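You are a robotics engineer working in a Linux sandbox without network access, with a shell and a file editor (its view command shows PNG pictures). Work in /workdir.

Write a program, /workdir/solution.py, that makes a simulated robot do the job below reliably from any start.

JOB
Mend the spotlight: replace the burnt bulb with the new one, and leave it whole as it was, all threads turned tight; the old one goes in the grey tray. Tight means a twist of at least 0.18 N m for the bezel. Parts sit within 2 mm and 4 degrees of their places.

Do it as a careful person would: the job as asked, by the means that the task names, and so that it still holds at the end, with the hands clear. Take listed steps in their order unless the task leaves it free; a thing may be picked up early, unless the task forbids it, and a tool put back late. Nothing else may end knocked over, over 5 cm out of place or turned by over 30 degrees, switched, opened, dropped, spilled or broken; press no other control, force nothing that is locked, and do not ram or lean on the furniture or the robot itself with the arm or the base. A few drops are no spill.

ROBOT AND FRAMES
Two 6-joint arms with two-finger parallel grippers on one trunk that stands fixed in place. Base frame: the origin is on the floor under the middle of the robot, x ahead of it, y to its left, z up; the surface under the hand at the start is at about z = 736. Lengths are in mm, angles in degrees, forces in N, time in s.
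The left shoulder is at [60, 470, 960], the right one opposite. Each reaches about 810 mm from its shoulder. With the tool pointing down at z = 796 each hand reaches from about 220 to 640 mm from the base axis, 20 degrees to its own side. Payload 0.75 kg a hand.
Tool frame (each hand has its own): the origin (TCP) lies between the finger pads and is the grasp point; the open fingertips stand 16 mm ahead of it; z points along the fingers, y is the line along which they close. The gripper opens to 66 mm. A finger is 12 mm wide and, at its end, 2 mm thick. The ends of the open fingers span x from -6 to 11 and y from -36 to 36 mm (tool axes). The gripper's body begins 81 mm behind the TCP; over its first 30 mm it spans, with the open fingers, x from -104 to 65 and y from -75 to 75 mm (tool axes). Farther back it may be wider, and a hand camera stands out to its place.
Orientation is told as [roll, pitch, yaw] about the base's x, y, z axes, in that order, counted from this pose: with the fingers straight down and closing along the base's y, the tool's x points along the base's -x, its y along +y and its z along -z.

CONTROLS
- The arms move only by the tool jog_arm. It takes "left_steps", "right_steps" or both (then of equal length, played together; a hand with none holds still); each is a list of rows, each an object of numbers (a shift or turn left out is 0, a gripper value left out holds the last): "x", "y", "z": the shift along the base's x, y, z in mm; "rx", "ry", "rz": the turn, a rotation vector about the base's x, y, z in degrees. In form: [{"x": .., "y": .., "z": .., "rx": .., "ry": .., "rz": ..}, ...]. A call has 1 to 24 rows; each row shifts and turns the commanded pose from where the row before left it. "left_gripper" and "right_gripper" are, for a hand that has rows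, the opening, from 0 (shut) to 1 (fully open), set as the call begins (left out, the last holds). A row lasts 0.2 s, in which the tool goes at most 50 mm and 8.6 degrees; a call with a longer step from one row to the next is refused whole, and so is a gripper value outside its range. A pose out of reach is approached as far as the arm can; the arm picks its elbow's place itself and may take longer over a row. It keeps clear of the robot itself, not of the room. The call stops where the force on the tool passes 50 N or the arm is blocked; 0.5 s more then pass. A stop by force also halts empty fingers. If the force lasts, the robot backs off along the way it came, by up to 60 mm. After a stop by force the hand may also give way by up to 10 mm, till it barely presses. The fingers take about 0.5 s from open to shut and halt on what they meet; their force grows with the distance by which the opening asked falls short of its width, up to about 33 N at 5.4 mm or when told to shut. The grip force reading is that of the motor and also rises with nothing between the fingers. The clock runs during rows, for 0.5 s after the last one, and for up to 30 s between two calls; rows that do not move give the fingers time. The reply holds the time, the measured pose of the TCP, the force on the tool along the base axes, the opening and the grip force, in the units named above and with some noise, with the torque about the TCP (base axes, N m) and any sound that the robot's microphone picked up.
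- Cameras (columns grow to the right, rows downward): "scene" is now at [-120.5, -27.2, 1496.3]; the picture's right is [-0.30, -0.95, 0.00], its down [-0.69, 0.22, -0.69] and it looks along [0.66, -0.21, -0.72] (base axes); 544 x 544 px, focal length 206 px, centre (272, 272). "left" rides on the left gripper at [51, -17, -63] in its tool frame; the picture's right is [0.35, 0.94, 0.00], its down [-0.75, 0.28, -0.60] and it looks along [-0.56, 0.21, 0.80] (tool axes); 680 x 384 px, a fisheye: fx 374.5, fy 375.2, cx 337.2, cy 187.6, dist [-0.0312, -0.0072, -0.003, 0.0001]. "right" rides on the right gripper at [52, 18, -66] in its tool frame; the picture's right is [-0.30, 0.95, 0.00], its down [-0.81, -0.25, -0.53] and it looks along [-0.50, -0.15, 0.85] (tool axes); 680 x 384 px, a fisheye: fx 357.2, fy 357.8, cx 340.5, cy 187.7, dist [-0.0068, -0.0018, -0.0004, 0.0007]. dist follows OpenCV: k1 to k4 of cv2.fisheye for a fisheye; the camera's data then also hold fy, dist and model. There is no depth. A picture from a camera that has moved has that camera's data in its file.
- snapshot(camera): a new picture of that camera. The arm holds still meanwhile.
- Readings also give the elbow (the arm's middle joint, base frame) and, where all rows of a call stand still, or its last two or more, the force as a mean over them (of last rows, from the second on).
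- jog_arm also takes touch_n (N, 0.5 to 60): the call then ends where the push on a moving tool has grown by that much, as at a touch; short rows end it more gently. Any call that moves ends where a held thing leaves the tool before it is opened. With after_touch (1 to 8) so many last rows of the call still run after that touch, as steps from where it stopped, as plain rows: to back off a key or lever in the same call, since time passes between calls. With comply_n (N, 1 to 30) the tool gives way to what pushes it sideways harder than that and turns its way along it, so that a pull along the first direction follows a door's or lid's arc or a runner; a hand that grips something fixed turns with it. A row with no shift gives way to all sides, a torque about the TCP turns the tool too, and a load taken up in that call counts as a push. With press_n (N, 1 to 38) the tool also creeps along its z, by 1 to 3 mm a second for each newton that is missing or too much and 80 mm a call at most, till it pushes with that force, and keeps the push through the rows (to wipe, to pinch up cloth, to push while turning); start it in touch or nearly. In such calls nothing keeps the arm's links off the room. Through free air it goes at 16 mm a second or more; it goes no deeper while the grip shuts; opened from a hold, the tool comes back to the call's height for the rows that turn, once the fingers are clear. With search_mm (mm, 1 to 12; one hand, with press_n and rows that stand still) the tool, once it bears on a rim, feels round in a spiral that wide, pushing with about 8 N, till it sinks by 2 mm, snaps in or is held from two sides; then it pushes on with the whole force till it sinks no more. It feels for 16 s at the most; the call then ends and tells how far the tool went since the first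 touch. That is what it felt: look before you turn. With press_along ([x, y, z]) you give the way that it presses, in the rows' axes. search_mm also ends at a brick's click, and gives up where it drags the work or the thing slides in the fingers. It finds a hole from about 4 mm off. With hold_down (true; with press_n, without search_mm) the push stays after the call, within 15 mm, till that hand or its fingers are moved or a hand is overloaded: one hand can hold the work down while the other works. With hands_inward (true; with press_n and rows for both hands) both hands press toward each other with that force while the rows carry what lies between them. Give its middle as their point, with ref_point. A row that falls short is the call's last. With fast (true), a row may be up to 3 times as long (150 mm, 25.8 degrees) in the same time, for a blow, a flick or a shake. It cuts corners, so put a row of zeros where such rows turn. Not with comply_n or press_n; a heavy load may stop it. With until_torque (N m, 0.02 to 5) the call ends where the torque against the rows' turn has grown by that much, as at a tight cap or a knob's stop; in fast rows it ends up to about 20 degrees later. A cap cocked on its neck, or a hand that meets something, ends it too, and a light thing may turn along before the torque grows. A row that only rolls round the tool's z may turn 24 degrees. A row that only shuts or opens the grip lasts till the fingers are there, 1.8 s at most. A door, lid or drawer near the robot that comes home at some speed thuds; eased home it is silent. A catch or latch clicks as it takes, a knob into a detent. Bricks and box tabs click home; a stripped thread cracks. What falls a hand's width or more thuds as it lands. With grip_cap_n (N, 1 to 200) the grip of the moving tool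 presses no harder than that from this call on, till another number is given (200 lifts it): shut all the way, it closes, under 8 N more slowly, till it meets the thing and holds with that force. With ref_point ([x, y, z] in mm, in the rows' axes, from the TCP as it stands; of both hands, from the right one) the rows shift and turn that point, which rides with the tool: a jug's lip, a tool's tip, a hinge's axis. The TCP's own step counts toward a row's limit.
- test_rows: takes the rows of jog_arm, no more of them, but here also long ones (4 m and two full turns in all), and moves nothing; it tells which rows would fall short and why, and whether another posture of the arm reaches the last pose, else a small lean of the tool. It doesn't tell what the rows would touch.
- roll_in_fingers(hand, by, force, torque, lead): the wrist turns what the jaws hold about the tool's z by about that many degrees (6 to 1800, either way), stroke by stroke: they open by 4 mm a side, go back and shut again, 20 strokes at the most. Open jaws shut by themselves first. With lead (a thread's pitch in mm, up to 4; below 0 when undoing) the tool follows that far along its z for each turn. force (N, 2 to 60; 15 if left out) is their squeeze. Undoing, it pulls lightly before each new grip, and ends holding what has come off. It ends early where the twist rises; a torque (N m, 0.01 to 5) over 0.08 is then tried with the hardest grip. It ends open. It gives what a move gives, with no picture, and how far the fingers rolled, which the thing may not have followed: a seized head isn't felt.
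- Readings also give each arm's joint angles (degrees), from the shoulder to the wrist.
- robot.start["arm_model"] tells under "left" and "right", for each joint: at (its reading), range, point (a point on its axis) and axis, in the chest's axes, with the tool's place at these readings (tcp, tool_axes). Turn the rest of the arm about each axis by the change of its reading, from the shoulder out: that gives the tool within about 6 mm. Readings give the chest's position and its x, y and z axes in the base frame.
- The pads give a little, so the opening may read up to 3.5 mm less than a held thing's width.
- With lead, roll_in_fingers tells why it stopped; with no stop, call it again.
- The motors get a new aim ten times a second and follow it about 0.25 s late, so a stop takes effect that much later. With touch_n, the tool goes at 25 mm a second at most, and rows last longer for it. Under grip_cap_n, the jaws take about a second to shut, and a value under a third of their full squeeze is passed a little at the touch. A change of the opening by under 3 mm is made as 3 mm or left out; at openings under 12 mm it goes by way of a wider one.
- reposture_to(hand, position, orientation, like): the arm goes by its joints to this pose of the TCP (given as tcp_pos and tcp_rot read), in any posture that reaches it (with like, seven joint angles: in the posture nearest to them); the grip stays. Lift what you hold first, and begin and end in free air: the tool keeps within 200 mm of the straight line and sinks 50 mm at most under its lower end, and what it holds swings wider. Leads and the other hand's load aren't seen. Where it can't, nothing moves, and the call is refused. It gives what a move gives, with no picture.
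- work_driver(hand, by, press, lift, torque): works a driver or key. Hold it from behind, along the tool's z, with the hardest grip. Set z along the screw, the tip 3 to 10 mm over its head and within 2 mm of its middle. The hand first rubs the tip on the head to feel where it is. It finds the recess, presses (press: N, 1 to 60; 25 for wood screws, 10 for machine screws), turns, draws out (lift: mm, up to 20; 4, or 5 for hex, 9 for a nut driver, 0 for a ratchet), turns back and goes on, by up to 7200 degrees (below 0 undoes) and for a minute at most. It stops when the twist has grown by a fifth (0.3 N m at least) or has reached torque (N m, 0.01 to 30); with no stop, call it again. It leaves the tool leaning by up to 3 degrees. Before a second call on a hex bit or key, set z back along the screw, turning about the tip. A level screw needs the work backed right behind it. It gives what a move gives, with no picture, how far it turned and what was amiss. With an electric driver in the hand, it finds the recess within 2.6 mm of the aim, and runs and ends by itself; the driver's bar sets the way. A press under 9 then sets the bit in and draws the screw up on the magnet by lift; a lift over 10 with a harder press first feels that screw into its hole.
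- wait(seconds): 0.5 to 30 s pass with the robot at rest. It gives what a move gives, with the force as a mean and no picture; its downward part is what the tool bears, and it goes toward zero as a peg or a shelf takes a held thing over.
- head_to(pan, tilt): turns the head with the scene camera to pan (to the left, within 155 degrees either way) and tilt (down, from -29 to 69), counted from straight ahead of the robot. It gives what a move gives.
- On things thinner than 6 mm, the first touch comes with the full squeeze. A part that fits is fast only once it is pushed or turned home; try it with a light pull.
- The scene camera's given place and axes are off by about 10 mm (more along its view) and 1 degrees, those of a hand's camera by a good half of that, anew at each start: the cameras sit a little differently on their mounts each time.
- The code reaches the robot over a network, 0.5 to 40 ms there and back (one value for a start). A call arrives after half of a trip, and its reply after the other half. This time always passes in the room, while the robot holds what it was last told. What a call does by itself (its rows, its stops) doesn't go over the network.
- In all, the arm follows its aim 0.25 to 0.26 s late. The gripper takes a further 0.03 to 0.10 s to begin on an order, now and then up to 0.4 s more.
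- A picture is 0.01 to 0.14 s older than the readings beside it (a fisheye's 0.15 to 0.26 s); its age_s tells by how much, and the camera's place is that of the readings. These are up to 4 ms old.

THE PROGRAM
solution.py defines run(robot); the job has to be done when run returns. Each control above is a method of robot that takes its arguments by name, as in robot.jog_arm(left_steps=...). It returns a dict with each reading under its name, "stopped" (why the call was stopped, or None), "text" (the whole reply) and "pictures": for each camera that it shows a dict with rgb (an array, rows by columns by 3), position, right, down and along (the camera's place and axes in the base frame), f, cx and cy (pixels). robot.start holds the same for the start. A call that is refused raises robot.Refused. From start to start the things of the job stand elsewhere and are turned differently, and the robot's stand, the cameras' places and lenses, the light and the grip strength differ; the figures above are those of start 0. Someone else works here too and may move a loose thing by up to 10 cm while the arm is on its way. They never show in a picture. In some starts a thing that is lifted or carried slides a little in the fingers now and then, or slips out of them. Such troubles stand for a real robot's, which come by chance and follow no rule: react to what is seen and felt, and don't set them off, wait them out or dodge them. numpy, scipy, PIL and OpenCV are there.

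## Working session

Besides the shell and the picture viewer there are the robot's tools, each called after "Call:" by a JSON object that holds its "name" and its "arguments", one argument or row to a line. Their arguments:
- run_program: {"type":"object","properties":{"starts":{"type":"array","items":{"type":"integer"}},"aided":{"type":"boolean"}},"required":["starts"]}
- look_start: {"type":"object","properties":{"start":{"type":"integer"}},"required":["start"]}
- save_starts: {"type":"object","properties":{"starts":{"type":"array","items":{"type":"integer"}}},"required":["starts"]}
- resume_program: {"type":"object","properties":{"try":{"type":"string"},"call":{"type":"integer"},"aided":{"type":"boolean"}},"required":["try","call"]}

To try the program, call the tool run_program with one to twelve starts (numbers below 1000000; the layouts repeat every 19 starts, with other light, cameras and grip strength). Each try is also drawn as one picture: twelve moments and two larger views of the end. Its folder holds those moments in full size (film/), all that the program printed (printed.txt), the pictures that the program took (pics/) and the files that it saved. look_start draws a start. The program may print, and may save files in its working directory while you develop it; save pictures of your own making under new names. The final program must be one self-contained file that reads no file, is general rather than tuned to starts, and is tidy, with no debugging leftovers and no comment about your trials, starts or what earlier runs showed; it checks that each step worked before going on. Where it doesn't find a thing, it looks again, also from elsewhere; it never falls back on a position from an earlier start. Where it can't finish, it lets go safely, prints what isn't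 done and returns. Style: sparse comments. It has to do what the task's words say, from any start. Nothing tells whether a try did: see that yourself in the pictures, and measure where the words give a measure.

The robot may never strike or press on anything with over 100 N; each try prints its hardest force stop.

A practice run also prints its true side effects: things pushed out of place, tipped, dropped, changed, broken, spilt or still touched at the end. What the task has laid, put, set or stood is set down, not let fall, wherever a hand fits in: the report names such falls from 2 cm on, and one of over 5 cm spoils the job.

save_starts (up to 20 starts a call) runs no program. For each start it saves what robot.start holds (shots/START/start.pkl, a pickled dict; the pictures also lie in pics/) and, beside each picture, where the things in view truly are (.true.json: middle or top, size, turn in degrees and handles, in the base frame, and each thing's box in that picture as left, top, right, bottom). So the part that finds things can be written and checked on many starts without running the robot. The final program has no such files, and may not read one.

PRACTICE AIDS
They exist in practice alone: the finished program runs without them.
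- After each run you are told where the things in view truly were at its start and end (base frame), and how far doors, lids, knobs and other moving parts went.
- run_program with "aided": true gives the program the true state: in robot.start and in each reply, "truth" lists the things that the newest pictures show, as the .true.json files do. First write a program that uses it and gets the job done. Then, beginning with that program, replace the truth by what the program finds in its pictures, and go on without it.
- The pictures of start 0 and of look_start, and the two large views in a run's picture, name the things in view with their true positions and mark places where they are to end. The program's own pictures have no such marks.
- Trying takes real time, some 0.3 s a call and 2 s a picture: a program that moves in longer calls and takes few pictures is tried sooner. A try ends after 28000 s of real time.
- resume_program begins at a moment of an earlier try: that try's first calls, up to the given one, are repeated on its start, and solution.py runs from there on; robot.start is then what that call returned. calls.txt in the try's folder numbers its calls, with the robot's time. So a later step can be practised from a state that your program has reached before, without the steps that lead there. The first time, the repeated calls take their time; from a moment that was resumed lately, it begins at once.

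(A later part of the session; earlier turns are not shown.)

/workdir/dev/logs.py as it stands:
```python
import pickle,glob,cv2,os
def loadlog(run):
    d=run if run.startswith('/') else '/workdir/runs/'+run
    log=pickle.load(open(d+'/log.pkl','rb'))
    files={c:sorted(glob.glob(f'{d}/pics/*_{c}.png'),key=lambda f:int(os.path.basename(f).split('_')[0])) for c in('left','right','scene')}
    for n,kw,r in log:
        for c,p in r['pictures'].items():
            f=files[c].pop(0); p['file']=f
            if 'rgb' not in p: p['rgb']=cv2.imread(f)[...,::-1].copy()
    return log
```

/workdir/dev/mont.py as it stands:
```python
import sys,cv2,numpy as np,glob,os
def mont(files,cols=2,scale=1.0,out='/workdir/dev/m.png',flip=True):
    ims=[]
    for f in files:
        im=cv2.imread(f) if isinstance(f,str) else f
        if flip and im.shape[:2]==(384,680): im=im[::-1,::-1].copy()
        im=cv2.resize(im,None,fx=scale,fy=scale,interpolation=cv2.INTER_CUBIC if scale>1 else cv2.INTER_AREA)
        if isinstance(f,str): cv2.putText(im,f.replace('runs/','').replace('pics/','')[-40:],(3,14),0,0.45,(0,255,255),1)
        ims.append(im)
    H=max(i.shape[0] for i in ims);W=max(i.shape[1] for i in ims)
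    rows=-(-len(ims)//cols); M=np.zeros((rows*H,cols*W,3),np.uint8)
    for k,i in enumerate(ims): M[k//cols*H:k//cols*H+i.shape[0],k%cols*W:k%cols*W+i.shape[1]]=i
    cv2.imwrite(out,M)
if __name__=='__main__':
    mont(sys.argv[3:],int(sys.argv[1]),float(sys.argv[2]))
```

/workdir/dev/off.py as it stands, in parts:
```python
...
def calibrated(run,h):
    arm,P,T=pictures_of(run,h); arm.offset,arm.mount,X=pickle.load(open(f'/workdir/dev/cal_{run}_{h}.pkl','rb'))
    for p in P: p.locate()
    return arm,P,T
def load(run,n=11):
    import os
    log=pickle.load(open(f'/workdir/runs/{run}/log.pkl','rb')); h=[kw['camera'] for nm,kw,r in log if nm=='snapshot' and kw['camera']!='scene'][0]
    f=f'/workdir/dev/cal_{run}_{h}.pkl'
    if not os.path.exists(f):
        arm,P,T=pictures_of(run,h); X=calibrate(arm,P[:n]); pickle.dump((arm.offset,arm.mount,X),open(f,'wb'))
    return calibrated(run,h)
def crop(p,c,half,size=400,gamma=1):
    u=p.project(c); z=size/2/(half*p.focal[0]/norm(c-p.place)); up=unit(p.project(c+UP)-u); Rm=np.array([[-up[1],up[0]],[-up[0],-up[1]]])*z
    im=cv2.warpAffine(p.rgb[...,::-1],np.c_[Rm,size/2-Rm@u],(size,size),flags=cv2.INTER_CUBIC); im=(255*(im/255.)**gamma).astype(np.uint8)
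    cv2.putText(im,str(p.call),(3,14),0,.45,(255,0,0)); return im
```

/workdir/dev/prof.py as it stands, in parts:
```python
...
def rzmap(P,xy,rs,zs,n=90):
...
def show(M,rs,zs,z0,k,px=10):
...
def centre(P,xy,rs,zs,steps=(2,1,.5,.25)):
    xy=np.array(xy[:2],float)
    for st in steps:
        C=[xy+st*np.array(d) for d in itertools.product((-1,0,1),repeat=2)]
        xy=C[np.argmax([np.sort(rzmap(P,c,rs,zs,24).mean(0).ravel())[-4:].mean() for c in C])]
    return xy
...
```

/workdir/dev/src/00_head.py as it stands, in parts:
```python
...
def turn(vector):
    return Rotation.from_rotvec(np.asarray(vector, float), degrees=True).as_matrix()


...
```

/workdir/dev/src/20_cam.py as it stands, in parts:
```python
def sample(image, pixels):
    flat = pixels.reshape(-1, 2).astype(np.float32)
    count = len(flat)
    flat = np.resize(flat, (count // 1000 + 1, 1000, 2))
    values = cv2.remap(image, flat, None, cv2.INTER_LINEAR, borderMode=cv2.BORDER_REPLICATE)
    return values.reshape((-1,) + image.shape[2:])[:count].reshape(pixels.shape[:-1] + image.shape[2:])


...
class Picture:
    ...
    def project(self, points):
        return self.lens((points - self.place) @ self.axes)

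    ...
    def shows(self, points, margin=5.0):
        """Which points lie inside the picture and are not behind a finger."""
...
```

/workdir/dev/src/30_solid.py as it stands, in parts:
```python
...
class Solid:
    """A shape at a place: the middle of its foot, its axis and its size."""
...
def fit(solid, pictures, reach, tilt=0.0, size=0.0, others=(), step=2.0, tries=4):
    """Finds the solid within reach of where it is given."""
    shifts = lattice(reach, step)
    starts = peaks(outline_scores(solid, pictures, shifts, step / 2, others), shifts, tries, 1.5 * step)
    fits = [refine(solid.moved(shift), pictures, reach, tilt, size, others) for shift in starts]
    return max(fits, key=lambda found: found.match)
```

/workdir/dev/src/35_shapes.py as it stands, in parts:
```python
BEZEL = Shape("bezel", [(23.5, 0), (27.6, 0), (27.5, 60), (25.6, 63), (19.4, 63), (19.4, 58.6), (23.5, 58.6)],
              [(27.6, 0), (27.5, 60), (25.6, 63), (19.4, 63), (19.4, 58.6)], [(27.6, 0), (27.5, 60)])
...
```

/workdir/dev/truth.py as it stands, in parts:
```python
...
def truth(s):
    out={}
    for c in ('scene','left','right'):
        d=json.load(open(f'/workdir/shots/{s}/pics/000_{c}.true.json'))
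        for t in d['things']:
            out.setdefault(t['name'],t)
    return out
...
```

Call:
{"name": "run_program", "arguments": {
  "starts": [16],
  "aided": true
}}

```text
start 16: the program ran to its end; ended at 541 s after 359 calls; force stops 0; side effects: none; picture: runs/015_start16/film.png
truly, at the start (base frame, mm): new bulb middle [381.0, 80.0, 756.0], turned -139.0 degrees; reflector middle [467.0, 129.0, 813.0], turned -80.0 degrees; lens middle [467.0, 129.0, 831.0], turned -80.0 degrees; bezel middle [467.0, 129.0, 811.0], turned -80.0 degrees; grey tray top [480.0, -5.0, 748.0], turned -68.0 degrees; terminal block middle [380.0, -157.0, 761.0], turned -103.0 degrees; scrap tray middle [480.0, -5.0, 756.0], turned -68.0 degrees; terminal block middle [451.0, -205.0, 761.0], turned -90.0 degrees; terminal block middle [390.0, -241.0, 761.0], turned -80.0 degrees; terminal block middle [416.0, -284.0, 761.0], turned -90.0 degrees; terminal block middle [523.0, -210.0, 761.0], turned -81.0 degrees; lamp body middle [467.0, 129.0, 771.0], turned -80.0 degrees; terminal block middle [477.0, -274.0, 761.0], turned -80.0 degrees; terminal block middle [376.0, -337.0, 761.0], turned -95.0 degrees; terminal block middle [436.0, -344.0, 761.0], turned -56.0 degrees; black plug middle [296.0, 369.0, 751.0], turned -80.0 degrees
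truly, at the end (base frame, mm): new bulb middle [381.0, 80.0, 756.0], turned -139.0 degrees; reflector middle [467.0, 127.0, 813.0], turned -80.0 degrees; lens middle [467.0, 127.0, 831.0], turned -81.0 degrees; bezel middle [467.0, 128.0, 811.0], turned 66.0 degrees; grey tray top [480.0, -5.0, 748.0], turned -68.0 degrees; lamp body middle [467.0, 128.0, 771.0], turned -80.0 degrees; scrap tray middle [480.0, -5.0, 756.0], turned -68.0 degrees; lamp leaflet middle [678.0, 191.0, 872.0], turned -76.0 degrees; terminal block middle [376.0, -337.0, 761.0], turned -95.0 degrees; blue plug middle [453.0, 398.0, 751.0], turned -80.0 degrees; red plug middle [336.0, 371.0, 751.0], turned -80.0 degrees; terminal block middle [436.0, -344.0, 761.0], turned -56.0 degrees; white plug middle [374.0, 389.0, 751.0], turned -80.0 degrees; yellow plug middle [412.0, 403.0, 751.0], turned -80.0 degrees; terminal block middle [416.0, -284.0, 761.0], turned -90.0 degrees; terminal block middle [390.0, -241.0, 761.0], turned -80.0 degrees
.33 -0.31  0.18 -0.2   0.61]
#226 back [459.8  122.46 836.88] [ 0.36 -0.42 -0.05] [-0.1  -0.07  0.06] w 65.8 0.0 F [-6.   5.6  2.3] T [0.15 0.16 0.06] lag [-0.01 -0.55 -0.44 -0.06 -0.06 -0.36]
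#229 turn [459.1  123.95 838.68] [-0.33  1.07  0.9 ] [-0.03 -0.07 -0.3 ] w 51.5 33.2 F [ 17.1 -14.2   0.3] T [ 0.66  0.51 -0.08] lag [-0.12 -2.28 -0.42  0.14  0.05  0.38]
#232 back [459.51 123.72 838.08] [0.07 0.84 0.3 ] [0.01 0.06 0.1 ] w 66.0 0.1 F [-5.6  5.1  3.1] T [0.27 0.13 0.01] lag [ 0.07 -0.43 -0.58 -0.07  0.01 -0.33]
#237 turn [459.1  123.25 838.27] [-0.33  0.37 -0.36] [-0.09 -0.16  0.02] w 51.7 32.8 F [ 14.4 -12.1  -1.6] T [ 0.26  0.14 -0.04] lag [ 0.05 -2.37 -0.49  0.1   0.29  0.04]
#240 at [ 0.7  -0.38  5.1 ] 0.78
      true bezel [468.0, 128.0, 817.0] yaw 28.0 tilt 0 [786.0, 847.0]
      true lamp body [467.0, 129.0, 771.0] yaw -79.0 tilt 0 [752.0, 790.0]
19.6:0.3:0.16 39.6:0.4:0.15 60:-0:0.07 79.9:0.1:0.16 99.7:0.3:0.09 119.7:0.3:0.09 139.7:0.2:0.04 159.9:0.1:0.07 179.9:0.1:0.12
#256 at [ 0.14 -0.31  4.13] 0.76
      true bezel [467.0, 128.0, 816.0] yaw -152.0 tilt 0 [786.0, 846.0]
199.3:0:0.1 219.1:0.3:0.16 239.2:0.2:0.09 259.4:-0:0.13 279.3:0.1:0.1 299.3:0.1:0.03 319.1:0.2:0.05 339.2:0.2:0.13 359.1:0.2:0.12
#274 at [ 0.25 -0.5   3.07] 0.76
      true bezel [467.0, 128.0, 815.0] yaw 30.0 tilt 0 [785.0, 845.0]
378.9:0.4:0.11 399:0.2:0.13 418.7:0.5:0.11 438.8:0.5:0.08 458.9:0.3:0.09 479.1:0.1:0.06 499.2:0.1:0.09 518.7:0.5:0.11 539:0.3:0.07
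#290 at [-0.14 -0.56  2.54] 0.76
      true bezel [467.0, 128.0, 814.0] yaw -150.0 tilt 0 [784.0, 844.0]
558.6:0.5:0.1 578.7:0.4:0.06 598.6:0.4:0.12 618.5:0.6:0.05 638.7:0.4:0.08 658.5:0.5:0.09 678.8:0.3:0.09 698.5:0.5:0.09 718.1:0.9:0.1
#306 at [ 0.35 -0.49  1.42] 0.75
      true bezel [467.0, 128.0, 813.0] yaw 31.0 tilt 0 [783.0, 844.0]
737.4:0.4:0.12 757.4:0.4:0.09 777.7:0.2:0.09 797.5:0.3:0.05 817.2:0.6:0.09 837:0.8:0.08 857.4:0.4:0.04 877.1:0.7:0.18 897:0.8:0.19
#323 at [ 0.38 -0.52  0.46] 0.76
      true bezel [467.0, 128.0, 812.0] yaw -148.0 tilt 0 [782.0, 843.0]
916.6:0.7:0.14 936.7:0.6:0.15 956.3:1:0.1 976.5:0.8:0.14 996.4:0.9:0.13 1016.3:0.9:0.09 1035.7:1.6:0.34 1037.6:1.6:0.42 1039.6:1.7:0.45 1041.5:1.8:0.41 1042.7:2.6:0.7 1043:4.3:1.03 1044.8:4.5:1.16 1045.5:5.8:1.38 1047:6.3:1.6 1048.8:6.5:1.6 1050.6:6.6:1.6 1053.1:6.2:1.53 1055.3:6:1.53 1059.4:3.9:0.96 1061:4.3:1.06 1061.4:5.9:1.4 1063.7:5.5:1.29
#358 at [-0.31 -0.64 -0.37] 0.76
      true bezel [467.0, 128.0, 811.0] yaw 66.0 tilt 0 [781.0, 842.0]
cpu 8
```

```bash
cd /workdir; sed -n '16,32p' runs/015_start16/printed.txt | cut -c1-200; grep -i "sound\|crack\|click" runs/01[0-5]*/printed.txt | head; sed -n '28,34p' runs/015_start16/calls.txt | cut -c1-200; ls runs/015_start16
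```

```text
#26 bezel [458.84 123.21 777.14] [-8.16 -5.79 -3.86] 0.96 0.97 0.82
[-0.02  0.1  -0.05  0.01 -0.16  0.04]
[-0.   -0.12  0.08 -0.    0.07 -0.  ]
[-0.   -0.14  0.16 -0.   -0.01 -0.  ]
[ 0.04 -0.14 -0.1   0.08 -0.14 -0.24]
[-0.05  0.08  0.08  0.01  0.07  0.02]
0 1 [ 0.15 -0.11  0.04  0.21  0.16  0.05] [0.07 0.07 0.13 0.09 0.2  0.16] [0 0 0 0 1 1]
0 -1 [-0.17 -2.4  -0.72 -0.02 -0.35 -0.28] [0.04 0.09 0.16 0.14 0.14 0.18] [0 1 0 0 0 0]
1 1 [ 0.14 -0.11  0.04  0.14  0.21  0.1 ] [0.07 0.08 0.11 0.18 0.16 0.14] [0 0 0 0 0 0]
1 -1 [-0.2  -2.39 -0.79 -0.06 -0.34 -0.22] [0.07 0.1  0.16 0.08 0.14 0.19] [0 1 0 3 0 0]
2 1 [ 0.16 -0.21  0.04  0.14  0.12  0.05] [0.08 0.1  0.17 0.16 0.15 0.14] [0 0 1 0 0 5]
2 -1 [-0.16 -2.38 -0.6  -0.05 -0.32 -0.25] [0.08 0.08 0.14 0.15 0.22 0.18] [0 2 0 5 0 0]
#184 over [459.13 122.81 857.12] [-0.3  -0.07 -0.56] [ 0.32  0.37 -0.08] w 66.0 0.1 F [-16.2  14.2   0.6] T [-0.33 -0.26  0.02] lag [-0.03 -0.3  -0.65  0.01  0.06  0.14]
#185 down [460.35 122.19 832.29] [ 0.91 -0.69 -0.4 ] [ 0.21  0.18 -0.01] w 66.0 0.1 F [-0.1 -1.8  5.3] T [0.2  0.4  0.06] lag [-0.18 -0.66  0.53  0.05 -0.62  0.11]
#186 back [457.98 123.55 828.41] [-1.46  0.67 -4.28] [-0.07  0.1   0.15] w 66.0 0.1 F [ 18.7 -15.4  -3.9] T [0.38 0.24 0.01] lag [-0.   -2.64 -0.34  0.11  0.24 -0.3 ]
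#190 turn [458.78 123.98 834.49] [-0.65  1.1   0.96] [ 0.18  0.07 -0.47] w 52.0 33.2 F [ 18.3 -15.3  -2.6] T [ 0.5   0.29 -0.11] lag [ 0.02 -2.39 -0.46  0.26  0.23  0.59]
#193 back [460.89 121.36 835.95] [ 1.45 -1.52  2.42] [-0.18 -0.13  0.42] w 66.0 0.0 F [-15.6  14.    0.9] T [-0.34 -0.27  0.02] lag [-0.01 -0.64 -0.22  0.1  -0.18 -0.5 ]
28 59.7 s reposture_to
29 60.5 s reposture_to
30 61.2 s reposture_to
31 62.0 s reposture_to
32 62.8 s reposture_to
33 63.5 s reposture_to
34 64.3 s reposture_to
calls.txt
film
film.png
log.pkl
pics
printed.txt
solution.py
```

```bash
cd /workdir/dev; cat > t4.py <<'EOF'
from off import *
ims=[]
for run,h in (('009_start0','left'),('014_start16','left'),('009_start13','right'),('004_start6','left'),('004_start6','right'),('004_start1','left')):
    arm,P,T=calibrated(run,h) if run<'010' else load(run); P=P[:11]; t=P[0].truth['bezel']
    b=fit(Solid(BEZEL,np.r_[t['centre'][:2],t['foot_top_z'][0]],1.),P,(20,20,10),size=.05,step=3); z=b.foot[2]-38.1*b.scale
    G=np.stack(np.meshgrid(b.foot[0]+np.arange(250,-300,-2),b.foot[1]+np.arange(380,-380,-2),[z],indexing='ij'),-1)[:,:,0]
    O=np.array([np.where(p.shows(G)[...,None],sample(p.soft,p.project(G)),np.nan) for p in P])
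    M=np.nan_to_num(np.nanmedian(O,0)); ims.append(M[...,::-1].astype(np.uint8))
    L=np.log(O+8); g=np.nan_to_num(np.nanmedian(L[...,1]-(L[...,0]+L[...,2])/2,0)); ims.append(cv2.applyColorMap(np.clip(100+g*600,0,255).astype(np.uint8),cv2.COLORMAP_TURBO))
mont(ims,4)
EOF
python3 t4.py 2>&1 | grep -v Warn
```

```text
  M=np.nan_to_num(np.nanmedian(O,0)); ims.append(M[...,::-1].astype(np.uint8))
  L=np.log(O+8); g=np.nan_to_num(np.nanmedian(L[...,1]-(L[...,0]+L[...,2])/2,0)); ims.append(cv2.applyColorMap(np.clip(100+g*600,0,255).astype(np.uint8),cv2.COLORMAP_TURBO))
fingers [ 0.22  3.31 -1.92  0.3  -0.02 -0.49] 0.79 0.5
calib [ 0.    0.68 -0.23  2.26  1.19  0.06  0.13  3.69 -1.79  0.41  0.02 -0.33] sd [0.14 0.11 0.02 0.06 0.21 0.15 0.29 0.21] 1223 969.0 0.33
```

View /workdir/dev/m.png

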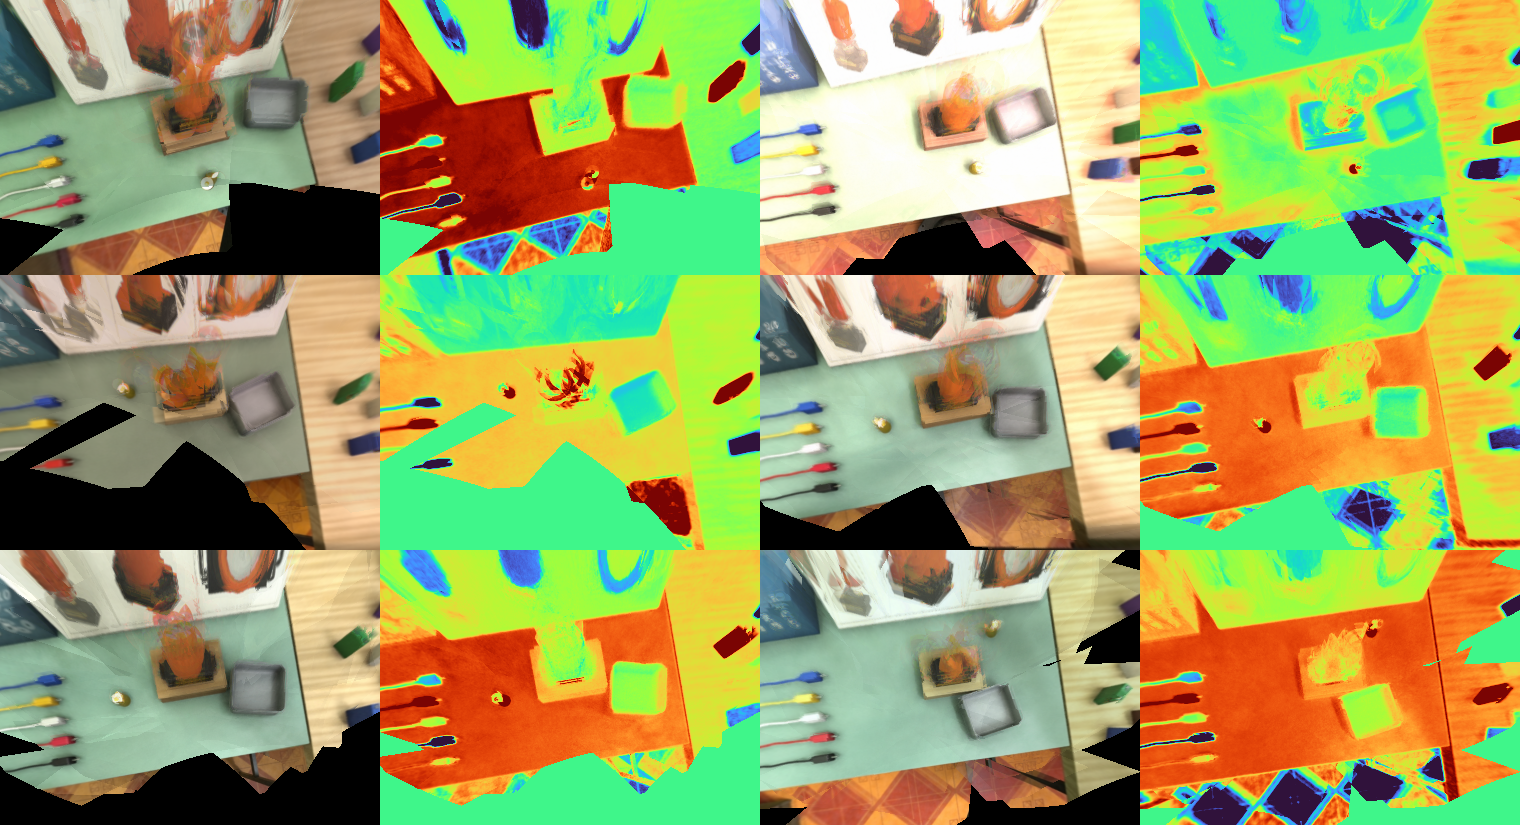

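```bash
cd /workdir/dev; cat > t2.py <<'EOF'
from prof import *
arm,P,T=load('014_start16'); k=.963
print([p.call for p in P])
Q=[p for p in P if 255<p.call<272]; f=776.85
xy=centre(Q,[459.7,122.4],np.arange(11,24,.5),np.arange(f+7,f+12,.5)); print(xy)
rs=np.arange(1,28,.3);zs=np.arange(f-4,f+16,.3)
A=show(rzmap(Q,xy,rs,zs,48),rs,zs,f,k,13)
c=np.r_[xy,f+8]; ims=[crop(p,c,32,364,.6) for p in Q[::2]]
Q=[p for p in P if 177<=p.call<194]; f=776.85-38.1*k
xy=centre(Q,[448.7,274.4],np.arange(17,24,.5),np.arange(f+28,f+40,.5)); print(xy)
rs=np.arange(1,28,.3);zs=np.arange(f+20,f+44,.3)
B=show(rzmap(Q,xy,rs,zs,48),rs,zs,f,k,13)
c=np.r_[xy,f+22]; ims+=[crop(p,c,36,364,1.3) for p in Q[::2]][:4]
c=np.array([472,-11,f+15]); ims+=[crop(p,c,70,364,1.3) for p in P if p.call in(231,235,254,259)]
mont(ims,4); M=cv2.imread('m.png'); W=M.shape[1]
cv2.imwrite('m.png',np.vstack([cv2.resize(A,(W,A.shape[0])),cv2.resize(B,(W,B.shape[0])),M]))
EOF
python3 t2.py
```

```text
[6, 8, 10, 12, 14, 16, 18, 20, 22, 24, 26, 28, 30, 83, 87, 98, 105, 109, 123, 128, 133, 148, 155, 159, 172, 177, 180, 182, 184, 186, 188, 191, 193, 195, 197, 199, 201, 203, 205, 209, 224, 231, 235, 249, 254, 257, 259, 261, 263, 265, 267, 269, 271, 274, 276, 278, 282, 296, 303, 307, 318, 323, 328, 338, 345, 349, 365, 370, 375, 390, 397, 401, 418, 423, 433, 445, 454, 462, 476, 483, 496]
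[458.2  123.15]
[449.45 274.65]
```

View /workdir/dev/m.png

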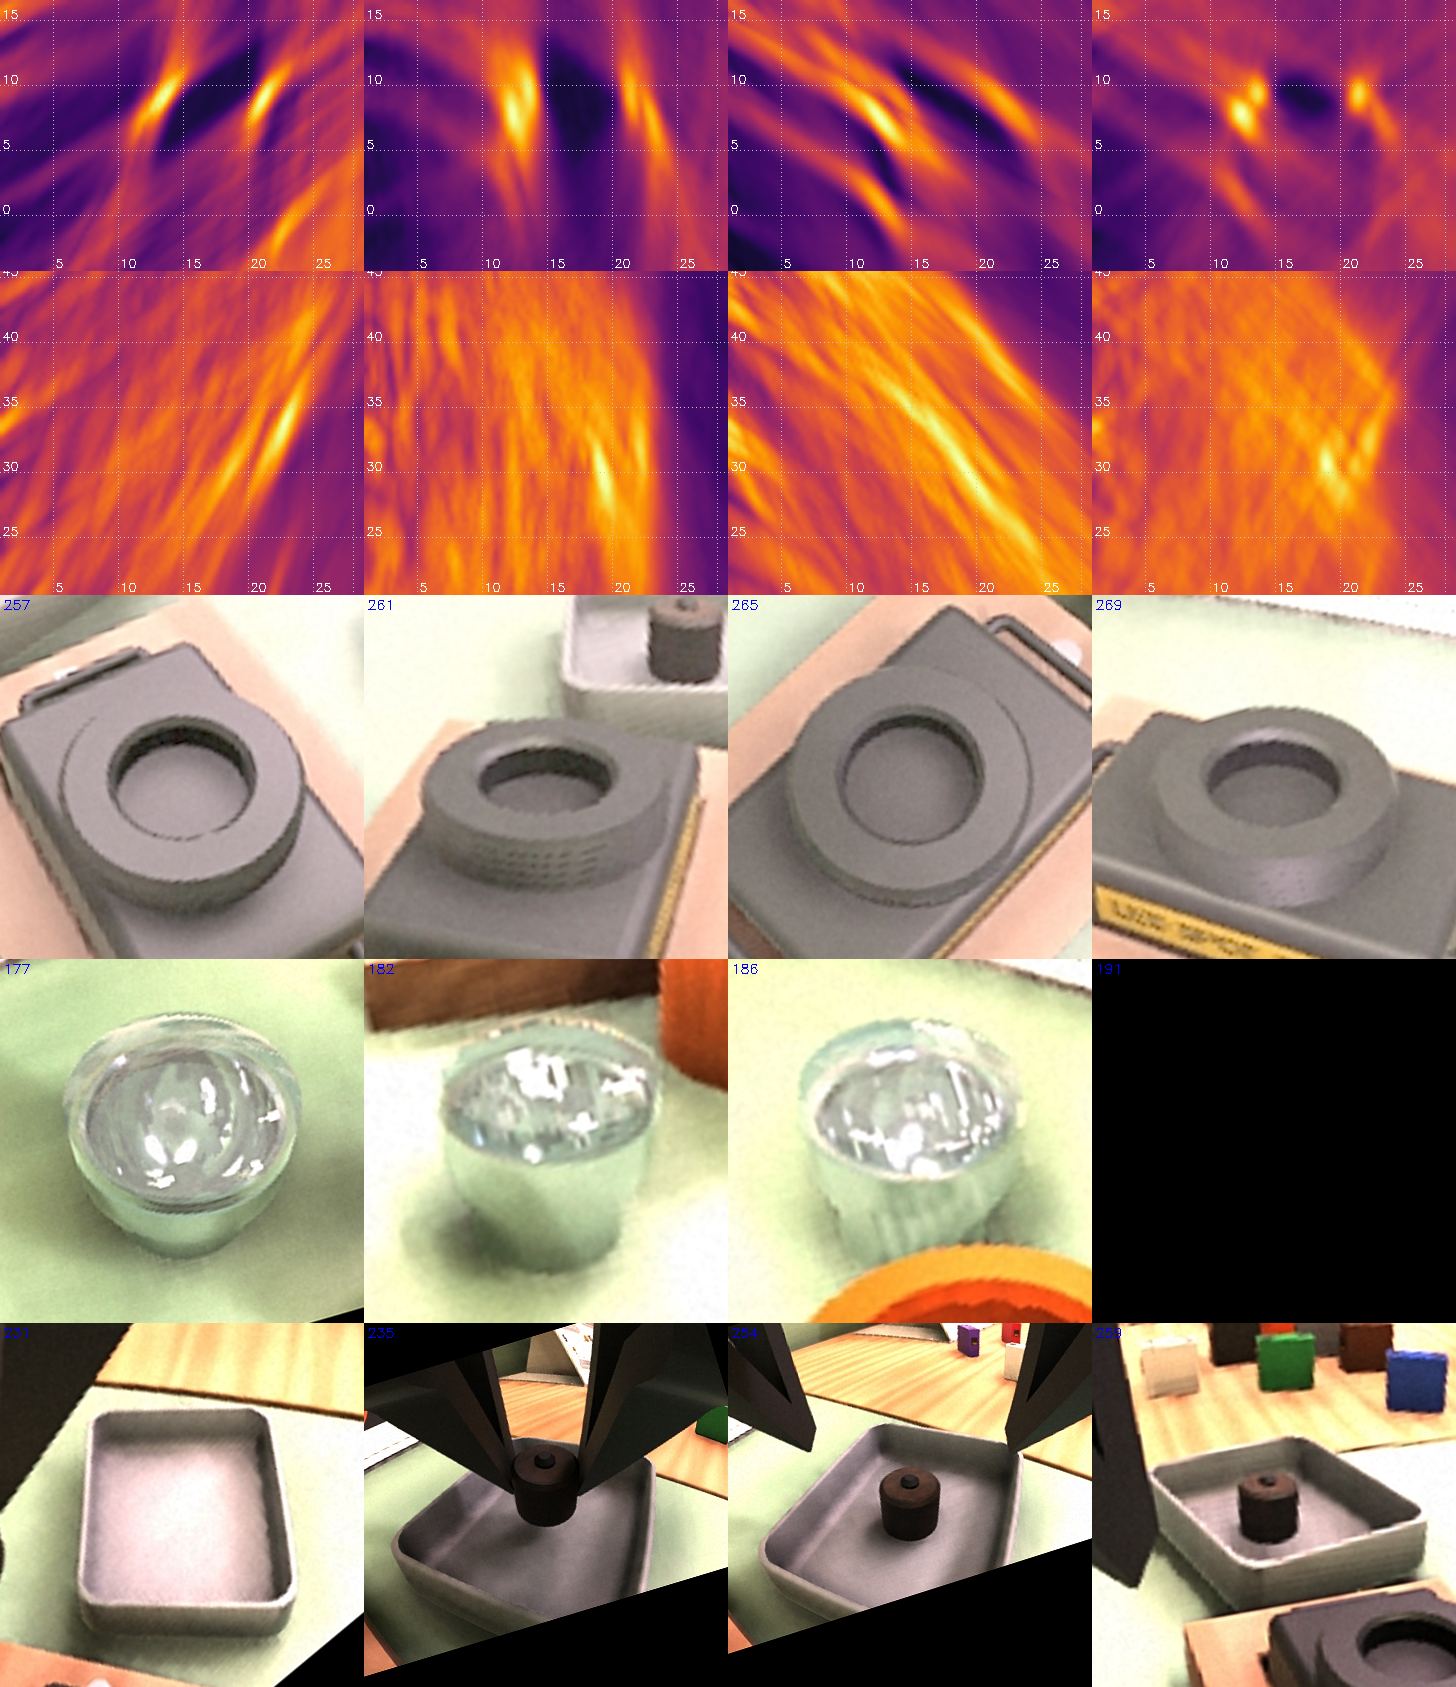

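```bash
cd /workdir/dev; cat > t2.py <<'EOF'
from off import *
ims=[]
for run,h,k in (('009_start0','left',1.072),('014_start16','left',.963),('004_start6','left',1.03),('004_start1','left',.948)):
    arm,P,T=calibrated(run,h); P=P[:11] if run>'01' else P[:24]; t=P[0].truth['bezel']
    b=fit(Solid(BEZEL,np.r_[t['centre'][:2],t['foot_top_z'][0]],1.),P[:11],(20,20,10),size=.05,step=3); k=b.scale; z=b.foot[2]-38.1*k; R=turn([0,0,T['lamp body']['yaw']]); print(k)
    for hh in (18,22,26):
        G=np.stack(np.meshgrid(np.arange(-100,100,.4),np.arange(70,-70,-.4),[hh]),-1)[:,:,0]*k@R.T+np.r_[b.foot[:2],z]
        O=np.array([np.where(p.shows(G)[...,None],sample(p.soft,p.project(G)),np.nan) for p in P]); M=np.ascontiguousarray(np.nan_to_num(np.nanmean(O,0))[...,::-1].astype(np.uint8))
        M[::25,::3]=255; M[::3,::25]=255; ims.append(M)
mont(ims,3)
EOF
python3 t2.py 2>&1 | grep -v Warn
```

```text
1.074708981220859
0.9604466557322248
1.0350046208336297
0.9508196841875872
```

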